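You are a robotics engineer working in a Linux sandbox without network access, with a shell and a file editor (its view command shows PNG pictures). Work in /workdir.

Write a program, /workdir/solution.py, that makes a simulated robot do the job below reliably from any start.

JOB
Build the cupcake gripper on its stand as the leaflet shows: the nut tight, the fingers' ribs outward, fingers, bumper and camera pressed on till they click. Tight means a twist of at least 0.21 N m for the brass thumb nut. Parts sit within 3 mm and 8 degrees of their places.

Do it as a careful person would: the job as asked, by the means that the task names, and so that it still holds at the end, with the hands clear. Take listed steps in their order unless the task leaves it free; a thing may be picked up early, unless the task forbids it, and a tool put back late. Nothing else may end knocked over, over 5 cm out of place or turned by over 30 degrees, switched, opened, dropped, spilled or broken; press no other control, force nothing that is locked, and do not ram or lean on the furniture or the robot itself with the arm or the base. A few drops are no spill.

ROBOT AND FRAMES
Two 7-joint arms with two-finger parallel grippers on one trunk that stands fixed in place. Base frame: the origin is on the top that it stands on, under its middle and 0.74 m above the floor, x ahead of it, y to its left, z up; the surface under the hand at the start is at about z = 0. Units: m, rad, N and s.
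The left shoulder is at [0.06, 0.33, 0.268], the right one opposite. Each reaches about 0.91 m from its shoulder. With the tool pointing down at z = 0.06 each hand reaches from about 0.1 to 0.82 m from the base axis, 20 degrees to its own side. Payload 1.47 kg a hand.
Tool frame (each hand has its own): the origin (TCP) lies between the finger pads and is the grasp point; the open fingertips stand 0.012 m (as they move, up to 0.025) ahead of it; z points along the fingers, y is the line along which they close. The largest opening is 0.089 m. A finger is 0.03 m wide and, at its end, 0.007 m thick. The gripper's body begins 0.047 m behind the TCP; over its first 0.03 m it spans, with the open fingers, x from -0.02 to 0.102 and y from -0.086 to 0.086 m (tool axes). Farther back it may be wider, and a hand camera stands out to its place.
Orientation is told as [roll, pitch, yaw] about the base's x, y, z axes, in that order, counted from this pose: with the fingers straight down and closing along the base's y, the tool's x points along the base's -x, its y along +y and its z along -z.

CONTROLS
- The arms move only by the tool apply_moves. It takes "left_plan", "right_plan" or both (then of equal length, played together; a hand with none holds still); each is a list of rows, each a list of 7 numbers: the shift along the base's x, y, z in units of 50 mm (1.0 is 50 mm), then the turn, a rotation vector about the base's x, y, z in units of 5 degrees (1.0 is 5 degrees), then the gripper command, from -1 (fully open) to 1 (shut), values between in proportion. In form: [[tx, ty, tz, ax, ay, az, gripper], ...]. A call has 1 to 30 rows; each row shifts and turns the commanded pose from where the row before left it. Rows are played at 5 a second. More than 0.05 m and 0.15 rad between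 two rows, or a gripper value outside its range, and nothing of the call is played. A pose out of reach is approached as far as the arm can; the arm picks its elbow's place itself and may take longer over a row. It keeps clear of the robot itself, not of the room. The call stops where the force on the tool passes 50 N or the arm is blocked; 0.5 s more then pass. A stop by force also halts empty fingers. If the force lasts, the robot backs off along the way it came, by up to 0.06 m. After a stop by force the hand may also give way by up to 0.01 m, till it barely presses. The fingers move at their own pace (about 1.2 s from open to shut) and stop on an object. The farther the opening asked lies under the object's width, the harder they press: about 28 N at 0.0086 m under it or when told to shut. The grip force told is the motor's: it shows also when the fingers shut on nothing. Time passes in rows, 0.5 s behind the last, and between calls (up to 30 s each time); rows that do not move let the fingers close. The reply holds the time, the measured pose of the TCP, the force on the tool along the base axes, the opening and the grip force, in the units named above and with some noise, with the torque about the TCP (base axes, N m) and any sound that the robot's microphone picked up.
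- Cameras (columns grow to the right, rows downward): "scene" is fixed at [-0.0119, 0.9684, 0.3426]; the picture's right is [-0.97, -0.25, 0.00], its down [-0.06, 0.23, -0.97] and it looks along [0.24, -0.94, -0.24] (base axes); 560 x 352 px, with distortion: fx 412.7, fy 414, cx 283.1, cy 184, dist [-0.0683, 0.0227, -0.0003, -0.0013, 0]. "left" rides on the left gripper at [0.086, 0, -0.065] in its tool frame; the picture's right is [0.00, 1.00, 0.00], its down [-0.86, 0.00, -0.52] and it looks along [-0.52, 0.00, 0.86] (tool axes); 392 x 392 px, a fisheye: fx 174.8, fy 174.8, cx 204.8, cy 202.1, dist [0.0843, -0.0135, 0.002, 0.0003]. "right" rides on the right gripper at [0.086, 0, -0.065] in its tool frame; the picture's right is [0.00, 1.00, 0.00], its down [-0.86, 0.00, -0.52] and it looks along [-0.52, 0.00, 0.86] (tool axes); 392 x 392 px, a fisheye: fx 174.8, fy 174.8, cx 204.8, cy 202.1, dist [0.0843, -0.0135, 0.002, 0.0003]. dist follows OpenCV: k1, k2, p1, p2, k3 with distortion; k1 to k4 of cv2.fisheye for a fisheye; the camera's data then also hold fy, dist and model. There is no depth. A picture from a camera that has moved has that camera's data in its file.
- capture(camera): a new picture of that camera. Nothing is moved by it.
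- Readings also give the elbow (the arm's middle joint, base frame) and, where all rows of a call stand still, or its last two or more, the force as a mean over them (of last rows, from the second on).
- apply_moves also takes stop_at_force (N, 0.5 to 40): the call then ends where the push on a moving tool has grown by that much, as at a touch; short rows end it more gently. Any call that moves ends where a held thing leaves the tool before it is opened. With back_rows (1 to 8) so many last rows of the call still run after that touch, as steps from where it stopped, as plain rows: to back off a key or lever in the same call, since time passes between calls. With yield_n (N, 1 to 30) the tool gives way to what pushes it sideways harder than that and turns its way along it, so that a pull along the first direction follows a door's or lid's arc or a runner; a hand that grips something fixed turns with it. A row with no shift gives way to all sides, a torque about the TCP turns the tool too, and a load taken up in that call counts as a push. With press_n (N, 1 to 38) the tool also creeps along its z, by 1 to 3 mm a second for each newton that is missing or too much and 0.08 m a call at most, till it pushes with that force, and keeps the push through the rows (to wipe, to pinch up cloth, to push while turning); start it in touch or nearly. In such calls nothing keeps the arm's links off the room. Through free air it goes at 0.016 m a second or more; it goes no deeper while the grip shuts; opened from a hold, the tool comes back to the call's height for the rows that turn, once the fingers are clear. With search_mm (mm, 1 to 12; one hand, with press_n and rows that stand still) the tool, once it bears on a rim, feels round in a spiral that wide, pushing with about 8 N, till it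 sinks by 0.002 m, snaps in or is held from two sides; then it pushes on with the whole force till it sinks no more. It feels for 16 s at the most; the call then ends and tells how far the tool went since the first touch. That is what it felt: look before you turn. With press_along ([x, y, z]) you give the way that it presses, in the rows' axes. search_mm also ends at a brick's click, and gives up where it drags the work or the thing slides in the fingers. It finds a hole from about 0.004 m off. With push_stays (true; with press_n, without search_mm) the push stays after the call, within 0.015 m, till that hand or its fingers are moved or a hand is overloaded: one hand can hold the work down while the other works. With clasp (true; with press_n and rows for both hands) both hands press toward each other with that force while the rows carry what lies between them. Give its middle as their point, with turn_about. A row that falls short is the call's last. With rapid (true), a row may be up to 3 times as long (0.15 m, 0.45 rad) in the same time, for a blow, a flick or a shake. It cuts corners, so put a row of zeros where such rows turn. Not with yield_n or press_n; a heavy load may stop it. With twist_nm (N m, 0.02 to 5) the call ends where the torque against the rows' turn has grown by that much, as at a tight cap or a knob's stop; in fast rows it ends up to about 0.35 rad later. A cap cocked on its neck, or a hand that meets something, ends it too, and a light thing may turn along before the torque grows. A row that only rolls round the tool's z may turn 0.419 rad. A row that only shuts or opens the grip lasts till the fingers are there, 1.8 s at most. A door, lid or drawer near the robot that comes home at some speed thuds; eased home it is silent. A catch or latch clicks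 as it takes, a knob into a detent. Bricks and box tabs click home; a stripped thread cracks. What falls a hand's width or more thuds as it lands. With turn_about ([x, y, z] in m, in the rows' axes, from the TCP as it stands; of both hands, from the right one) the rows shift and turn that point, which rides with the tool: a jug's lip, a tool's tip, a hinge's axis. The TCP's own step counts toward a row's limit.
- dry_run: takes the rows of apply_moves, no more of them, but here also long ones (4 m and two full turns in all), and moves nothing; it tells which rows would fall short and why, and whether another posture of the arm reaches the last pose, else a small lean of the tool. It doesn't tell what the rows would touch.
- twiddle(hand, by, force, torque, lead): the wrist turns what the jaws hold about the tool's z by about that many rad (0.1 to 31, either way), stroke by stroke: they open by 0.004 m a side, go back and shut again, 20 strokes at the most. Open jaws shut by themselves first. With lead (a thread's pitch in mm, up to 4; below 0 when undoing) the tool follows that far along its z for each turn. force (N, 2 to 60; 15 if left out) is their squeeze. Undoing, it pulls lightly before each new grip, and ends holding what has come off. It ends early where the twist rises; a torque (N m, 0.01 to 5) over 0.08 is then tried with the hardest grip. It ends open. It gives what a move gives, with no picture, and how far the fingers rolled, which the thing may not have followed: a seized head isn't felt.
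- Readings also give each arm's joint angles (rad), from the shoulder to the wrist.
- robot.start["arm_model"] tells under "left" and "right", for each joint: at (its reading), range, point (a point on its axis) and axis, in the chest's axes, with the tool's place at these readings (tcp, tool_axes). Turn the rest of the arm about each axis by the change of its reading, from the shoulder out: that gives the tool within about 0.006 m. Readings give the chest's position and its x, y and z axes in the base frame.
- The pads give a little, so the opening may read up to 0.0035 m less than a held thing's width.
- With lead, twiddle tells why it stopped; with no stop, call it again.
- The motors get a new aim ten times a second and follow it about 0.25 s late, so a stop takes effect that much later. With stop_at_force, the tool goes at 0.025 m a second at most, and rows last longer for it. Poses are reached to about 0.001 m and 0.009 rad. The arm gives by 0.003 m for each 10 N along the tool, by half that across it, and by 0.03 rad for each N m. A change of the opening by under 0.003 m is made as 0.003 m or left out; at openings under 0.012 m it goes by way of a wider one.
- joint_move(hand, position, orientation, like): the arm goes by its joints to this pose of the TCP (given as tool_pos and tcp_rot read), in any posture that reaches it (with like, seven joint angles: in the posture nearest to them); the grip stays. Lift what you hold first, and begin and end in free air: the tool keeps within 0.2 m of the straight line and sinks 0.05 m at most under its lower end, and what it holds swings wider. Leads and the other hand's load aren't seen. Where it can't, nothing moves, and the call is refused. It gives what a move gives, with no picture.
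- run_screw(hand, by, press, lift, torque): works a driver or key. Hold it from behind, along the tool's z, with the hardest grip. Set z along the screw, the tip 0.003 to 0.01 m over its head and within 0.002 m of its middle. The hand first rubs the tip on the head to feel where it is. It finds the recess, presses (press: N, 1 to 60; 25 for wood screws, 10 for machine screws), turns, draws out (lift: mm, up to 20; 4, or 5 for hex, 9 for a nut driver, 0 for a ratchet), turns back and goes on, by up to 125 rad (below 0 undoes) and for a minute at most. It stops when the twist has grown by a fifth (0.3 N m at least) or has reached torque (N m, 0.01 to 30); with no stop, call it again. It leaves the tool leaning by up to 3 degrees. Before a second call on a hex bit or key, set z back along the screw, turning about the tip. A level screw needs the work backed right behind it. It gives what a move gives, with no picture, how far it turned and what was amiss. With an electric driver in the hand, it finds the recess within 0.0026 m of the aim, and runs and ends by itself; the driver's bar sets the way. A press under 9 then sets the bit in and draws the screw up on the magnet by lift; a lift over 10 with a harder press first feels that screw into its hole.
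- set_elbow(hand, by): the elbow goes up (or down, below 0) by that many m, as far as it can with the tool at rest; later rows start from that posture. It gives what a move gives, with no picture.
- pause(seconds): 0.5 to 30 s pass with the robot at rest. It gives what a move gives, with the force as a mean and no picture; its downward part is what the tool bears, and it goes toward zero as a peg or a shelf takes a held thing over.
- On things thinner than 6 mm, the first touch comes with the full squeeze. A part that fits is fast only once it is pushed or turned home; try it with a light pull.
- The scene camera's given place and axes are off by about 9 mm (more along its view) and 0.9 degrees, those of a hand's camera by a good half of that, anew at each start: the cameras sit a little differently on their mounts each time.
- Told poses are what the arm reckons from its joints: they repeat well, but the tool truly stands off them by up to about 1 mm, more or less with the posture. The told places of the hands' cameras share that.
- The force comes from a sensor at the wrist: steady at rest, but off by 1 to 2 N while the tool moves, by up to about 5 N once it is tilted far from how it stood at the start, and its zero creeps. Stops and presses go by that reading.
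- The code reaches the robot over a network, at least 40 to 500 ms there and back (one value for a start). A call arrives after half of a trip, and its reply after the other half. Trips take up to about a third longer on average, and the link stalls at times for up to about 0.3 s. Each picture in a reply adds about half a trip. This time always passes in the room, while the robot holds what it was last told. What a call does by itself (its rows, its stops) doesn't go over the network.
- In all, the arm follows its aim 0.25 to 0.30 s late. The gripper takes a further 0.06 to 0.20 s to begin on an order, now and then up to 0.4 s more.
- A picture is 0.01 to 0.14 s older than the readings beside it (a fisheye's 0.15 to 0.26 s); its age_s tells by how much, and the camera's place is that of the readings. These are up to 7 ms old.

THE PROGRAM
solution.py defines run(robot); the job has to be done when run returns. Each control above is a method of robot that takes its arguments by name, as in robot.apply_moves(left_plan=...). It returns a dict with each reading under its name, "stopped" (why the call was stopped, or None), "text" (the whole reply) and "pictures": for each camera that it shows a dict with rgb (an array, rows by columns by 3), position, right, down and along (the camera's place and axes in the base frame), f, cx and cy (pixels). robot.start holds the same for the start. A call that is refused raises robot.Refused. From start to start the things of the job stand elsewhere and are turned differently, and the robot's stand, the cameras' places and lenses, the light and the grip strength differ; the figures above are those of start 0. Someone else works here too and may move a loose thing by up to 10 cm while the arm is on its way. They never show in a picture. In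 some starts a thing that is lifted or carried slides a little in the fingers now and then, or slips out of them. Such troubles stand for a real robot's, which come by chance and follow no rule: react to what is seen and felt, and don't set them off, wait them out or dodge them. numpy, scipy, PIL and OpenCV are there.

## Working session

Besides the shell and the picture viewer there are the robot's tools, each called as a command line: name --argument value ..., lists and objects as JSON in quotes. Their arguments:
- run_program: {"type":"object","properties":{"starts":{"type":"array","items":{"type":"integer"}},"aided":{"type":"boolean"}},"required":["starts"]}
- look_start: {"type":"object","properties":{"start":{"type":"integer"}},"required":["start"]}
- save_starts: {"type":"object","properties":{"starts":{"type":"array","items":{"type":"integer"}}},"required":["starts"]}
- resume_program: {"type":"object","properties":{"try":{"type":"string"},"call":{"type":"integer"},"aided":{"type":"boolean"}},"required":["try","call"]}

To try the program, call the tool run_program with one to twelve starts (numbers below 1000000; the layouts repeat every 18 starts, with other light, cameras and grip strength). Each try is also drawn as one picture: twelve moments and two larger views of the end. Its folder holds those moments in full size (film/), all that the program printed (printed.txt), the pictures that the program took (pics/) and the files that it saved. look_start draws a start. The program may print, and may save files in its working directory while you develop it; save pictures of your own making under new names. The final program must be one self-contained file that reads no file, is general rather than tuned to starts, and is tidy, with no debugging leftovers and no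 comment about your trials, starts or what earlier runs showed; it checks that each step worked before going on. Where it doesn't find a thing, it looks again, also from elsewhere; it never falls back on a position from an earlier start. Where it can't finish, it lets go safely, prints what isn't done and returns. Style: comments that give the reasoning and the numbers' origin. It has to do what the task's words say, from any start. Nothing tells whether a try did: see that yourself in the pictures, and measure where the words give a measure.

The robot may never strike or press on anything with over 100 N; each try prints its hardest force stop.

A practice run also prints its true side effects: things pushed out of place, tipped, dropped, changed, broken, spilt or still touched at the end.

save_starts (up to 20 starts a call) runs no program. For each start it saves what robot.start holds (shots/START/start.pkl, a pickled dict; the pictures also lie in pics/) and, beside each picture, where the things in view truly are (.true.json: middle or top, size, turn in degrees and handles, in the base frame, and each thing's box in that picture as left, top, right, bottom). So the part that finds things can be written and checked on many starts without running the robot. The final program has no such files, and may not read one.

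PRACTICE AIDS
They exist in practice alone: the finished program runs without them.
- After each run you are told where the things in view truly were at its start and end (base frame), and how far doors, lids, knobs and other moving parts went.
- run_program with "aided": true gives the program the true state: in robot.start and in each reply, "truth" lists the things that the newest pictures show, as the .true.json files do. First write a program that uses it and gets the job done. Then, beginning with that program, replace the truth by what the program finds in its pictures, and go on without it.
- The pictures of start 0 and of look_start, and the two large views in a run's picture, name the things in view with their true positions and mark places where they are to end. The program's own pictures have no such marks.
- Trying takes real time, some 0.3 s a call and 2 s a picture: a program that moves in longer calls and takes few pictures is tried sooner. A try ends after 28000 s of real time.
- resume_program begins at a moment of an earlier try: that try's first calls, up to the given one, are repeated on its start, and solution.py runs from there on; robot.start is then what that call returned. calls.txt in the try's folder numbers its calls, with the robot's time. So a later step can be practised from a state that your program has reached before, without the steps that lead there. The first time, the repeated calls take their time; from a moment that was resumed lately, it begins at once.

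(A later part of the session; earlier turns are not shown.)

run_program --starts '[110,111,112,113,114,115,116,117,118,119,120,121]'

```text
start 110: the program ran to its end; ended at 1443 s after 576 calls; force stops 0; side effects: none; picture: runs/037_start110/film.png
truly, at the start (base frame, m): orange cross hub middle [0.431, 0.274, 0.008], turned 175.0 degrees; white finger mount middle [0.167, 0.207, 0.019], turned 114.0 degrees; white finger mount middle [0.143, 0.018, 0.019], turned 32.0 degrees; white finger mount middle [0.361, -0.123, 0.019], turned -173.0 degrees; white finger mount middle [0.396, 0.146, 0.019], turned 39.0 degrees; red clamp disc middle [0.273, -0.138, 0.005], turned 85.0 degrees; brass thumb nut middle [0.418, -0.353, 0.008], turned 144.0 degrees; green palm bumper middle [0.371, -0.174, 0.009], turned -104.0 degrees; black camera middle [0.396, -0.47, 0.012], turned -48.0 degrees; blue finger middle [0.186, -0.277, 0.011], turned 52.0 degrees; blue finger middle [0.365, -0.257, 0.011], turned -151.0 degrees; blue finger middle [0.458, -0.02, 0.011], turned -20.0 degrees; blue finger middle [0.125, -0.159, 0.011], turned 117.0 degrees; cupcake gripper leaflet middle [0.607, -0.035, 0.133], turned -91.0 degrees; parts board middle [0.25, 0.205, 0.008], turned -90.0 degrees
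truly, at the end (base frame, m): orange cross hub middle [0.34, -0.029, 0.074], turned 180.0 degrees; white finger mount middle [0.299, -0.03, 0.087], turned 180.0 degrees; white finger mount middle [0.341, 0.013, 0.087], turned 90.0 degrees; white finger mount middle [0.341, -0.071, 0.087], turned -90.0 degrees; white finger mount middle [0.382, -0.029, 0.087], turned 0.0 degrees; red clamp disc middle [0.34, -0.029, 0.091], turned 91.0 degrees; green palm bumper middle [0.34, -0.03, 0.123], turned -89.0 degrees; black camera middle [0.284, -0.086, 0.062], turned 105.0 degrees; blue finger middle [0.341, 0.013, 0.136], turned 91.0 degrees; blue finger middle [0.298, -0.03, 0.136], turned -180.0 degrees; blue finger middle [0.341, -0.072, 0.136], turned -90.0 degrees; blue finger middle [0.383, -0.029, 0.136], turned 1.0 degrees
Trying again: the jaws shut to 0.0 mm on the disc.
The gripper is built.

start 111: the program ran to its end; ended at 1177 s after 530 calls; force stops 0; side effects: none; picture: runs/037_start111/film.png
truly, at the start (base frame, m): orange cross hub middle [0.407, 0.241, 0.008], turned 105.0 degrees; white finger mount middle [0.266, 0.167, 0.019], turned 22.0 degrees; white finger mount middle [0.41, 0.389, 0.019], turned -117.0 degrees; white finger mount middle [0.104, 0.133, 0.019], turned -178.0 degrees; white finger mount middle [0.18, 0.076, 0.019], turned -159.0 degrees; red clamp disc middle [0.248, -0.075, 0.005], turned 20.0 degrees; brass thumb nut middle [0.424, -0.03, 0.008], turned 177.0 degrees; green palm bumper middle [0.123, -0.016, 0.009], turned 80.0 degrees; black camera middle [0.224, 0.014, 0.012], turned -171.0 degrees; blue finger middle [0.212, -0.158, 0.011], turned 64.0 degrees; blue finger middle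 [0.436, -0.142, 0.011], turned -111.0 degrees; blue finger middle [0.458, 0.069, 0.011], turned -42.0 degrees; blue finger middle [0.34, -0.078, 0.011], turned -179.0 degrees; cupcake gripper leaflet middle [0.609, 0.07, 0.133], turned -90.0 degrees; parts board middle [0.25, 0.305, 0.008], turned -90.0 degrees
truly, at the end (base frame, m): orange cross hub middle [0.34, 0.07, 0.074], turned 89.0 degrees; white finger mount middle [0.381, 0.068, 0.087], turned -2.0 degrees; white finger mount middle [0.339, 0.029, 0.087], turned -91.0 degrees; white finger mount middle [0.341, 0.112, 0.087], turned 90.0 degrees; white finger mount middle [0.299, 0.07, 0.087], turned 179.0 degrees; red clamp disc middle [0.34, 0.071, 0.091], turned 33.0 degrees; brass thumb nut middle [0.34, 0.07, 0.104], turned 155.0 degrees; green palm bumper middle [0.34, 0.07, 0.123], turned 95.0 degrees; black camera middle [0.284, 0.014, 0.062], turned 136.0 degrees; blue finger middle [0.341, 0.113, 0.136], turned 88.0 degrees; blue finger middle [0.382, 0.068, 0.136], turned -2.0 degrees; blue finger middle [0.339, 0.028, 0.136], turned -92.0 degrees; blue finger middle [0.298, 0.07, 0.136], turned 178.0 degrees
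The gripper is built.

start 112: the program ran to its end; ended at 1190 s after 475 calls; force stops 0; side effects: none; picture: runs/037_start112/film.png
truly, at the start (base frame, m): orange cross hub middle [0.401, 0.194, 0.008], turned -44.0 degrees; white finger mount middle [0.172, 0.146, 0.019], turned -104.0 degrees; white finger mount middle [0.125, -0.099, 0.019], turned -177.0 degrees; white finger mount middle [0.25, -0.139, 0.019], turned 116.0 degrees; white finger mount middle [0.439, -0.052, 0.019], turned 137.0 degrees; red clamp disc middle [0.23, -0.235, 0.005], turned 85.0 degrees; brass thumb nut middle [0.299, -0.232, 0.008], turned 50.0 degrees; green palm bumper middle [0.513, -0.437, 0.009], turned -125.0 degrees; black camera middle [0.377, -0.362, 0.012], turned 138.0 degrees; blue finger middle [0.21, -0.379, 0.011], turned 107.0 degrees; blue finger middle [0.474, -0.326, 0.011], turned 35.0 degrees; blue finger middle [0.212, -0.475, 0.011], turned -153.0 degrees; blue finger middle [0.416, -0.474, 0.011], turned -86.0 degrees; cupcake gripper leaflet middle [0.609, -0.05, 0.133], turned -92.0 degrees; parts board middle [0.25, 0.155, 0.008], turned -90.0 degrees
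truly, at the end (base frame, m): orange cross hub middle [0.34, -0.08, 0.074], turned -89.0 degrees; white finger mount middle [0.242, 0.109, 0.034], turned -79.0 degrees; white finger mount middle [0.341, -0.122, 0.087], turned -90.0 degrees; red clamp disc middle [0.23, -0.235, 0.005], turned 85.0 degrees; brass thumb nut middle [0.299, -0.232, 0.008], turned 50.0 degrees; green palm bumper middle [0.513, -0.437, 0.009], turned -125.0 degrees; black camera middle [0.377, -0.362, 0.012], turned 138.0 degrees; blue finger middle [0.21, -0.379, 0.011], turned 107.0 degrees; blue finger middle [0.474, -0.326, 0.011], turned 35.0 degrees; blue finger middle [0.212, -0.475, 0.011], turned -153.0 degrees; blue finger middle [0.416, -0.474, 0.011], turned -86.0 degrees
Trying again: the hub is not where it was.
Trying again: the right arm stopped on its way: stopped (right hand): the held thing left the tool; the commanded pose is now the measured one.
Not finished, since no mount was found. Left to do: fit 1 x mount, fit 1 x disc, fit 1 x nut, fit 1 x bumper, fit 4 x finger, fit 1 x camera, tighten the nut.

start 113: the program ran to its end; ended at 1238 s after 524 calls; force stops 0; side effects: none; picture: runs/037_start113/film.png
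truly, at the start (base frame, m): orange cross hub middle [0.391, 0.173, 0.008], turned -110.0 degrees; white finger mount middle [0.195, 0.255, 0.019], turned 90.0 degrees; white finger mount middle [0.379, 0.344, 0.019], turned -176.0 degrees; white finger mount middle [0.279, 0.402, 0.019], turned 118.0 degrees; white finger mount middle [0.432, -0.152, 0.019], turned -23.0 degrees; red clamp disc middle [0.292, -0.162, 0.005], turned -158.0 degrees; brass thumb nut middle [0.174, -0.251, 0.008], turned -18.0 degrees; green palm bumper middle [0.267, -0.293, 0.009], turned -175.0 degrees; black camera middle [0.256, -0.386, 0.012], turned -140.0 degrees; blue finger middle [0.089, -0.14, 0.011], turned 44.0 degrees; blue finger middle [0.4, -0.34, 0.011], turned -90.0 degrees; blue finger middle [0.177, -0.05, 0.011], turned -43.0 degrees; blue finger middle [0.412, -0.443, 0.011], turned -103.0 degrees; cupcake gripper leaflet middle [0.599, -0.034, 0.133], turned -89.0 degrees; parts board middle [0.25, 0.205, 0.008], turned -90.0 degrees
truly, at the end (base frame, m): orange cross hub middle [0.34, -0.03, 0.074], turned -88.0 degrees; white finger mount middle [0.339, 0.011, 0.087], turned 92.0 degrees; white finger mount middle [0.298, -0.032, 0.087], turned -179.0 degrees; white finger mount middle [0.341, -0.072, 0.087], turned -90.0 degrees; white finger mount middle [0.382, -0.029, 0.087], turned 2.0 degrees; red clamp disc middle [0.34, -0.03, 0.091], turned -146.0 degrees; green palm bumper middle [0.34, -0.03, 0.123], turned -161.0 degrees; black camera middle [0.284, -0.086, 0.062], turned 46.0 degrees; blue finger middle [0.341, -0.073, 0.136], turned -88.0 degrees; blue finger middle [0.339, 0.012, 0.136], turned 91.0 degrees; blue finger middle [0.383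, -0.028, 0.136], turned 1.0 degrees; blue finger middle [0.298, -0.031, 0.136], turned -178.0 degrees
Trying again: the arm fell short.
The gripper is built.

start 114: the program ran to its end; ended at 1261 s after 586 calls; force stops 0; side effects: none; picture: runs/037_start114/film.png
truly, at the start (base frame, m): orange cross hub middle [0.317, 0.178, 0.008], turned 91.0 degrees; white finger mount middle [0.382, 0.295, 0.019], turned -121.0 degrees; white finger mount middle [0.201, -0.044, 0.019], turned -112.0 degrees; white finger mount middle [0.191, -0.276, 0.019], turned -40.0 degrees; white finger mount middle [0.089, 0.055, 0.019], turned 19.0 degrees; red clamp disc middle [0.292, -0.296, 0.005], turned 0.0 degrees; brass thumb nut middle [0.27, -0.194, 0.008], turned -84.0 degrees; green palm bumper middle [0.396, 0.01, 0.009], turned 50.0 degrees; black camera middle [0.163, -0.334, 0.012], turned -5.0 degrees; blue finger middle [0.294, 0.01, 0.011], turned 92.0 degrees; blue finger middle [0.084, -0.079, 0.011], turned 140.0 degrees; blue finger middle [0.396, -0.286, 0.011], turned -67.0 degrees; blue finger middle [0.386, -0.398, 0.011], turned -134.0 degrees; cupcake gripper leaflet middle [0.559, -0.08, 0.133], turned -90.0 degrees; parts board middle [0.2, 0.155, 0.008], turned -90.0 degrees
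truly, at the end (base frame, m): orange cross hub middle [0.29, -0.08, 0.074], turned 90.0 degrees; white finger mount middle [0.248, -0.08, 0.087], turned 180.0 degrees; white finger mount middle [0.332, -0.079, 0.087], turned 0.0 degrees; white finger mount middle [0.29, -0.039, 0.087], turned 90.0 degrees; white finger mount middle [0.29, -0.121, 0.087], turned -90.0 degrees; red clamp disc middle [0.29, -0.08, 0.091], turned 20.0 degrees; green palm bumper middle [0.29, -0.08, 0.123], turned 40.0 degrees; black camera middle [0.234, -0.136, 0.062], turned 11.0 degrees; blue finger middle [0.332, -0.079, 0.136], turned 0.0 degrees; blue finger middle [0.247, -0.08, 0.136], turned -179.0 degrees; blue finger middle [0.29, -0.122, 0.136], turned -90.0 degrees; blue finger middle [0.29, -0.038, 0.136], turned 90.0 degrees
Trying again: the arm fell short.
Trying again: the arm fell short.
Trying again: the finger is not where it was.
The gripper is built.

start 115: the program ran to its end; ended at 1199 s after 607 calls; force stops 0; side effects: none; picture: runs/037_start115/film.png
truly, at the start (base frame, m): orange cross hub middle [0.731, -0.082, 0.008], turned 177.0 degrees; white finger mount middle [0.874, -0.057, 0.019], turned 133.0 degrees; white finger mount middle [0.664, 0.115, 0.019], turned -169.0 degrees; white finger mount middle [0.616, 0.053, 0.019], turned 16.0 degrees; white finger mount middle [0.588, 0.158, 0.019], turned -153.0 degrees; red clamp disc middle [0.419, 0.008, 0.005], turned 18.0 degrees; brass thumb nut middle [0.36, 0.133, 0.008], turned -32.0 degrees; green palm bumper middle [0.231, 0.116, 0.009], turned 93.0 degrees; black camera middle [0.54, 0.051, 0.012], turned -2.0 degrees; blue finger middle [0.569,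 -0.139, 0.011], turned -84.0 degrees; blue finger middle [0.493, 0.102, 0.011], turned -119.0 degrees; blue finger middle [0.271, -0.202, 0.011], turned 47.0 degrees; blue finger middle [0.469, -0.123, 0.011], turned -174.0 degrees; cupcake gripper leaflet middle [0.623, -0.301, 0.133], turned 180.0 degrees
truly, at the end (base frame, m): orange cross hub middle [0.57, -0.04, 0.074], turned 179.0 degrees; white finger mount middle [0.57, -0.082, 0.087], turned -91.0 degrees; white finger mount middle [0.571, 0.002, 0.087], turned 89.0 degrees; white finger mount middle [0.528, -0.039, 0.087], turned 179.0 degrees; red clamp disc middle [0.569, -0.04, 0.091], turned 3.0 degrees; brass thumb nut middle [0.57, -0.04, 0.104], turned -82.0 degrees; green palm bumper middle [0.57, -0.04, 0.123], turned 47.0 degrees; black camera middle [0.514, 0.016, 0.062], turned 93.0 degrees; blue finger middle [0.527, -0.039, 0.136], turned 179.0 degrees; blue finger middle [0.571, 0.003, 0.136], turned 89.0 degrees; blue finger middle [0.57, -0.083, 0.136], turned -92.0 degrees; blue finger middle [0.613, -0.041, 0.136], turned -1.0 degrees
Trying again: the jaws shut to 0.0 mm on the mount.
Trying again: there is less room at the camera than it seemed.
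The gripper is built.

start 116: the program ran to its end; ended at 1302 s after 529 calls; force stops 0; side effects: none; picture: runs/037_start116/film.png
truly, at the start (base frame, m): orange cross hub middle [0.366, 0.316, 0.008], turned 178.0 degrees; white finger mount middle [0.073, 0.132, 0.019], turned -53.0 degrees; white finger mount middle [0.15, 0.468, 0.019], turned 101.0 degrees; white finger mount middle [0.222, -0.015, 0.019], turned -172.0 degrees; white finger mount middle [0.243, 0.09, 0.019], turned 19.0 degrees; red clamp disc middle [0.178, -0.135, 0.005], turned -101.0 degrees; brass thumb nut middle [0.407, -0.382, 0.008], turned 25.0 degrees; green palm bumper middle [0.248, -0.308, 0.009], turned -167.0 degrees; black camera middle [0.088, -0.117, 0.012], turned -69.0 degrees; blue finger middle [0.302, -0.187, 0.011], turned 121.0 degrees; blue finger middle [0.379, -0.278, 0.011], turned -26.0 degrees; blue finger middle [0.339, -0.07, 0.011], turned -70.0 degrees; blue finger middle [0.467, -0.189, 0.011], turned 23.0 degrees; cupcake gripper leaflet middle [0.609, 0.07, 0.133], turned -90.0 degrees; parts board middle [0.25, 0.305, 0.008], turned -90.0 degrees
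truly, at the end (base frame, m): orange cross hub middle [0.34, 0.07, 0.074], turned -180.0 degrees; white finger mount middle [0.298, 0.07, 0.087], turned -179.0 degrees; white finger mount middle [0.34, 0.112, 0.087], turned 90.0 degrees; white finger mount middle [0.34, 0.029, 0.087], turned -90.0 degrees; white finger mount middle [0.381, 0.071, 0.087], turned 0.0 degrees; red clamp disc middle [0.34, 0.07, 0.091], turned -54.0 degrees; green palm bumper middle [0.34, 0.07, 0.123], turned -153.0 degrees; black camera middle [0.284, 0.014, 0.062], turned 15.0 degrees; blue finger middle [0.382, 0.071, 0.136], turned 1.0 degrees; blue finger middle [0.34, 0.113, 0.136], turned 90.0 degrees; blue finger middle [0.34, 0.028, 0.136], turned -90.0 degrees; blue finger middle [0.298, 0.07, 0.136], turned -180.0 degrees
The gripper is built.

start 117: the program ran to its end; ended at 1111 s after 529 calls; force stops 0; side effects: none; picture: runs/037_start117/film.png
truly, at the start (base frame, m): orange cross hub middle [0.199, 0.186, 0.008], turned -43.0 degrees; white finger mount middle [0.128, -0.112, 0.019], turned 130.0 degrees; white finger mount middle [0.091, 0.15, 0.019], turned 161.0 degrees; white finger mount middle [0.039, -0.151, 0.019], turned 113.0 degrees; white finger mount middle [0.26, 0.079, 0.019], turned 101.0 degrees; red clamp disc middle [0.266, -0.226, 0.005], turned -180.0 degrees; brass thumb nut middle [0.398, 0.035, 0.008], turned 6.0 degrees; green palm bumper middle [0.443, -0.355, 0.009], turned 12.0 degrees; black camera middle [0.383, -0.289, 0.012], turned 21.0 degrees; blue finger middle [0.212, -0.122, 0.011], turned -146.0 degrees; blue finger middle [0.36, -0.155, 0.011], turned 124.0 degrees; blue finger middle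 [0.426, -0.08, 0.011], turned 129.0 degrees; blue finger middle [0.527, -0.206, 0.011], turned 116.0 degrees; cupcake gripper leaflet middle [0.487, 0.162, 0.133], turned -45.0 degrees; parts board middle [0.067, 0.074, 0.008], turned -45.0 degrees
truly, at the end (base frame, m): orange cross hub middle [0.297, -0.029, 0.074], turned -45.0 degrees; white finger mount middle [0.268, -0.058, 0.087], turned -135.0 degrees; white finger mount middle [0.326, -0.059, 0.087], turned -42.0 degrees; white finger mount middle [0.326, 0.0, 0.087], turned 45.0 degrees; red clamp disc middle [0.296, -0.028, 0.091], turned -180.0 degrees; brass thumb nut middle [0.297, -0.028, 0.104], turned -6.0 degrees; green palm bumper middle [0.297, -0.028, 0.123], turned 73.0 degrees; black camera middle [0.297, -0.107, 0.062], turned -8.0 degrees; blue finger middle [0.267, -0.059, 0.136], turned -135.0 degrees; blue finger middle [0.327, -0.059, 0.136], turned -45.0 degrees; blue finger middle [0.327, 0.001, 0.136], turned 45.0 degrees; blue finger middle [0.268, 0.0, 0.136], turned 134.0 degrees
The gripper is built.

start 118: the program ran to its end; ended at 1386 s after 638 calls; force stops 0; side effects: none; picture: runs/037_start118/film.png
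truly, at the start (base frame, m): orange cross hub middle [0.73, -0.107, 0.008], turned 162.0 degrees; white finger mount middle [0.675, 0.125, 0.019], turned 172.0 degrees; white finger mount middle [0.9, -0.154, 0.019], turned 87.0 degrees; white finger mount middle [0.46, -0.061, 0.019], turned 77.0 degrees; white finger mount middle [0.818, 0.188, 0.019], turned -7.0 degrees; red clamp disc middle [0.19, -0.291, 0.005], turned 53.0 degrees; brass thumb nut middle [0.382, 0.079, 0.008], turned 57.0 degrees; green palm bumper middle [0.334, -0.143, 0.009], turned 175.0 degrees; black camera middle [0.341, -0.059, 0.012], turned -174.0 degrees; blue finger middle [0.502, 0.236, 0.011], turned -59.0 degrees; blue finger middle [0.143, -0.07, 0.011], turned 17.0 degrees; blue finger middle [0.233, -0.017, 0.011], turned 35.0 degrees; blue finger middle [0.396, -0.036, 0.011], turned -177.0 degrees; cupcake gripper leaflet middle [0.572, -0.312, 0.133], turned -180.0 degrees
truly, at the end (base frame, m): orange cross hub middle [0.57, -0.041, 0.074], turned 180.0 degrees; white finger mount middle [0.571, 0.001, 0.087], turned 90.0 degrees; white finger mount middle [0.571, -0.082, 0.087], turned -90.0 degrees; white finger mount middle [0.529, -0.041, 0.087], turned -180.0 degrees; white finger mount middle [0.612, -0.041, 0.087], turned 0.0 degrees; red clamp disc middle [0.571, -0.04, 0.091], turned 34.0 degrees; green palm bumper middle [0.57, -0.04, 0.123], turned -167.0 degrees; black camera middle [0.514, 0.016, 0.062], turned 44.0 degrees; blue finger middle [0.613, -0.041, 0.136], turned 0.0 degrees; blue finger middle [0.528, -0.041, 0.136], turned -179.0 degrees; blue finger middle [0.571, -0.083, 0.136], turned -90.0 degrees; blue finger middle [0.571,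 0.001, 0.136], turned 89.0 degrees
Trying again: the left arm stopped on its way: stopped in row 23 (left hand): the arm was blocked (arm near the other arm); the commanded pose is now the measured one.
Trying again: the left arm stopped on its way: stopped in row 9 (right hand): the arm was blocked (arm near the other arm); the commanded pose is now the measured one.
Trying again: the left arm stopped on its way: it fell short.
Trying again: the nut is no longer held as it was.
The gripper is built.

start 119: the program ran to its end; ended at 1250 s after 592 calls; force stops 0; side effects: none; picture: runs/037_start119/film.png
truly, at the start (base frame, m): orange cross hub middle [0.161, 0.173, 0.008], turned 51.0 degrees; white finger mount middle [-0.092, 0.079, 0.019], turned -14.0 degrees; white finger mount middle [0.13, -0.069, 0.019], turned -108.0 degrees; white finger mount middle [0.129, -0.162, 0.019], turned -62.0 degrees; white finger mount middle [0.184, -0.035, 0.019], turned -53.0 degrees; red clamp disc middle [0.337, -0.066, 0.005], turned 100.0 degrees; brass thumb nut middle [0.66, -0.021, 0.008], turned 98.0 degrees; green palm bumper middle [0.338, -0.223, 0.009], turned 27.0 degrees; black camera middle [0.443, -0.193, 0.012], turned 23.0 degrees; blue finger middle [0.221, -0.121, 0.011], turned 169.0 degrees; blue finger middle [0.561, -0.159, 0.011], turned -48.0 degrees; blue finger middle [0.454, -0.364, 0.011], turned -27.0 degrees; blue finger middle [0.414, -0.008, 0.011], turned -49.0 degrees; cupcake gripper leaflet middle [0.452, 0.197, 0.133], turned -45.0 degrees
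truly, at the end (base frame, m): orange cross hub middle [0.262, 0.007, 0.074], turned 45.0 degrees; white finger mount middle [0.233, 0.037, 0.087], turned 135.0 degrees; white finger mount middle [0.232, -0.023, 0.087], turned -135.0 degrees; white finger mount middle [0.292, 0.037, 0.087], turned 45.0 degrees; white finger mount middle [0.291, -0.022, 0.087], turned -46.0 degrees; red clamp disc middle [0.262, 0.007, 0.091], turned 103.0 degrees; brass thumb nut middle [0.262, 0.007, 0.104], turned 92.0 degrees; green palm bumper middle [0.262, 0.007, 0.123], turned 23.0 degrees; black camera middle [0.262, -0.072, 0.062], turned 28.0 degrees; blue finger middle [0.292, -0.023, 0.136], turned -46.0 degrees; blue finger middle [0.292, 0.037, 0.136], turned 45.0 degrees; blue finger middle [0.232, 0.037, 0.136], turned 136.0 degrees; blue finger middle [0.232, -0.023, 0.136], turned -135.0 degrees
The gripper is built.

start 120: the program ran to its end; ended at 1409 s after 588 calls; force stops 0; side effects: none; picture: runs/037_start120/film.png
truly, at the start (base frame, m): orange cross hub middle [0.495, 0.158, 0.008], turned 102.0 degrees; white finger mount middle [0.49, 0.488, 0.019], turned -155.0 degrees; white finger mount middle [0.374, 0.328, 0.019], turned -97.0 degrees; white finger mount middle [0.692, 0.241, 0.019], turned 170.0 degrees; white finger mount middle [0.282, 0.031, 0.019], turned -127.0 degrees; red clamp disc middle [0.297, 0.175, 0.005], turned 33.0 degrees; brass thumb nut middle [0.232, 0.246, 0.008], turned -56.0 degrees; green palm bumper middle [0.216, 0.107, 0.009], turned -168.0 degrees; black camera middle [0.2, -0.23, 0.012], turned 80.0 degrees; blue finger middle [0.33, -0.027, 0.011], turned -158.0 degrees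; blue finger middle [0.022, 0.188, 0.011], turned 106.0 degrees; blue finger middle [0.016, -0.131, 0.011], turned -112.0 degrees; blue finger middle [0.209, -0.074, 0.011], turned 28.0 degrees; cupcake gripper leaflet middle [0.551, -0.098, 0.133], turned -135.0 degrees; parts board middle [0.463, 0.322, 0.008], turned -135.0 degrees
truly, at the end (base frame, m): orange cross hub middle [0.361, 0.092, 0.074], turned 134.0 degrees; white finger mount middle [0.39, 0.062, 0.087], turned -46.0 degrees; white finger mount middle [0.332, 0.121, 0.087], turned 134.0 degrees; white finger mount middle [0.331, 0.063, 0.087], turned -136.0 degrees; red clamp disc middle [0.36, 0.092, 0.091], turned 3.0 degrees; brass thumb nut middle [0.361, 0.092, 0.104], turned -129.0 degrees; green palm bumper middle [0.361, 0.092, 0.123], turned 162.0 degrees; black camera middle [0.281, 0.092, 0.062], turned -94.0 degrees; blue finger middle [0.331, 0.122, 0.136], turned 134.0 degrees; blue finger middle [0.33, 0.062, 0.136], turned -135.0 degrees; blue finger middle [0.391, 0.122, 0.136], turned 44.0 degrees; blue finger middle [0.391, 0.061, 0.136], turned -46.0 degrees
Trying again: the jaws shut to 0.0 mm on the mount.
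Trying again: the finger has slid by 9 mm in the jaws.
The gripper is built.

start 121: the program ran to its end; ended at 1250 s after 604 calls; force stops 0; side effects: none; picture: runs/037_start121/film.png
truly, at the start (base frame, m): orange cross hub middle [0.397, 0.107, 0.008], turned -42.0 degrees; white finger mount middle [0.334, 0.277, 0.019], turned 19.0 degrees; white finger mount middle [0.541, 0.256, 0.019], turned -89.0 degrees; white finger mount middle [0.177, 0.175, 0.019], turned -5.0 degrees; white finger mount middle [0.428, -0.031, 0.019], turned 65.0 degrees; red clamp disc middle [0.571, -0.363, 0.005], turned 99.0 degrees; brass thumb nut middle [0.296, -0.234, 0.008], turned -95.0 degrees; green palm bumper middle [0.411, -0.287, 0.009], turned -170.0 degrees; black camera middle [0.23, 0.002, 0.012], turned 175.0 degrees; blue finger middle [0.202, -0.109, 0.011], turned 61.0 degrees; blue finger middle [0.399, -0.183, 0.011], turned 19.0 degrees; blue finger middle [0.329, -0.151, 0.011], turned -147.0 degrees; blue finger middle [0.15, -0.232, 0.011], turned -135.0 degrees; cupcake gripper leaflet middle [0.609, -0.03, 0.133], turned -90.0 degrees; parts board middle [0.25, 0.205, 0.008], turned -90.0 degrees
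truly, at the end (base frame, m): orange cross hub middle [0.34, -0.03, 0.074], turned -90.0 degrees; white finger mount middle [0.34, -0.071, 0.087], turned -90.0 degrees; white finger mount middle [0.298, -0.03, 0.087], turned 180.0 degrees; white finger mount middle [0.381, -0.03, 0.087], turned 1.0 degrees; white finger mount middle [0.34, 0.011, 0.087], turned 90.0 degrees; red clamp disc middle [0.34, -0.03, 0.091], turned 145.0 degrees; brass thumb nut middle [0.34, -0.03, 0.104], turned -123.0 degrees; green palm bumper middle [0.34, -0.03, 0.123], turned -156.0 degrees; black camera middle [0.284, -0.086, 0.062], turned -36.0 degrees; blue finger middle [0.382, -0.03, 0.136], turned -1.0 degrees; blue finger middle [0.297, -0.03, 0.136], turned -180.0 degrees; blue finger middle [0.34, -0.072, 0.136], turned -91.0 degrees; blue finger middle [0.34, 0.012, 0.136], turned 91.0 degrees
Trying again: the mount is not where it was.
Trying again: the finger is not where it was.
Trying again: the hand touched something on its way in.
Trying again: the hand touched something on its way in.
The gripper is built.
```

```bash
cd /workdir; ls runs | tail -15; ls runs/037_start112; cat runs/037_start112/printed.txt; echo ----; cat runs/037_start118/printed.txt; wc -l src/*.py
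```

```text
036_start109
036_start98
036_start99
037_start110
037_start111
037_start112
037_start113
037_start114
037_start115
037_start116
037_start117
037_start118
037_start119
037_start120
037_start121
calls.txt
film
film.png
pics
printed.txt
solution.py
Trying again: the hub is not where it was.
Trying again: the right arm stopped on its way: stopped (right hand): the held thing left the tool; the commanded pose is now the measured one.
Not finished, since no mount was found. Left to do: fit 1 x mount, fit 1 x disc, fit 1 x nut, fit 1 x bumper, fit 4 x finger, fit 1 x camera, tighten the nut.
----
Trying again: the left arm stopped on its way: stopped in row 23 (left hand): the arm was blocked (arm near the other arm); the commanded pose is now the measured one.
Trying again: the left arm stopped on its way: stopped in row 9 (right hand): the arm was blocked (arm near the other arm); the commanded pose is now the measured one.
Trying again: the left arm stopped on its way: it fell short.
Trying again: the nut is no longer held as it was.
The gripper is built.
    13 src/00_head.py
   152 src/10_geometry.py
    78 src/20_shapes.py
   108 src/25_kinds.py
   165 src/30_view.py
   106 src/35_fit.py
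   166 src/40_finders.py
   188 src/45_scene.py
   286 src/50_arm.py
   292 src/60_plan.py
   107 src/70_body.py
   573 src/80_job.py
  2234 total
```

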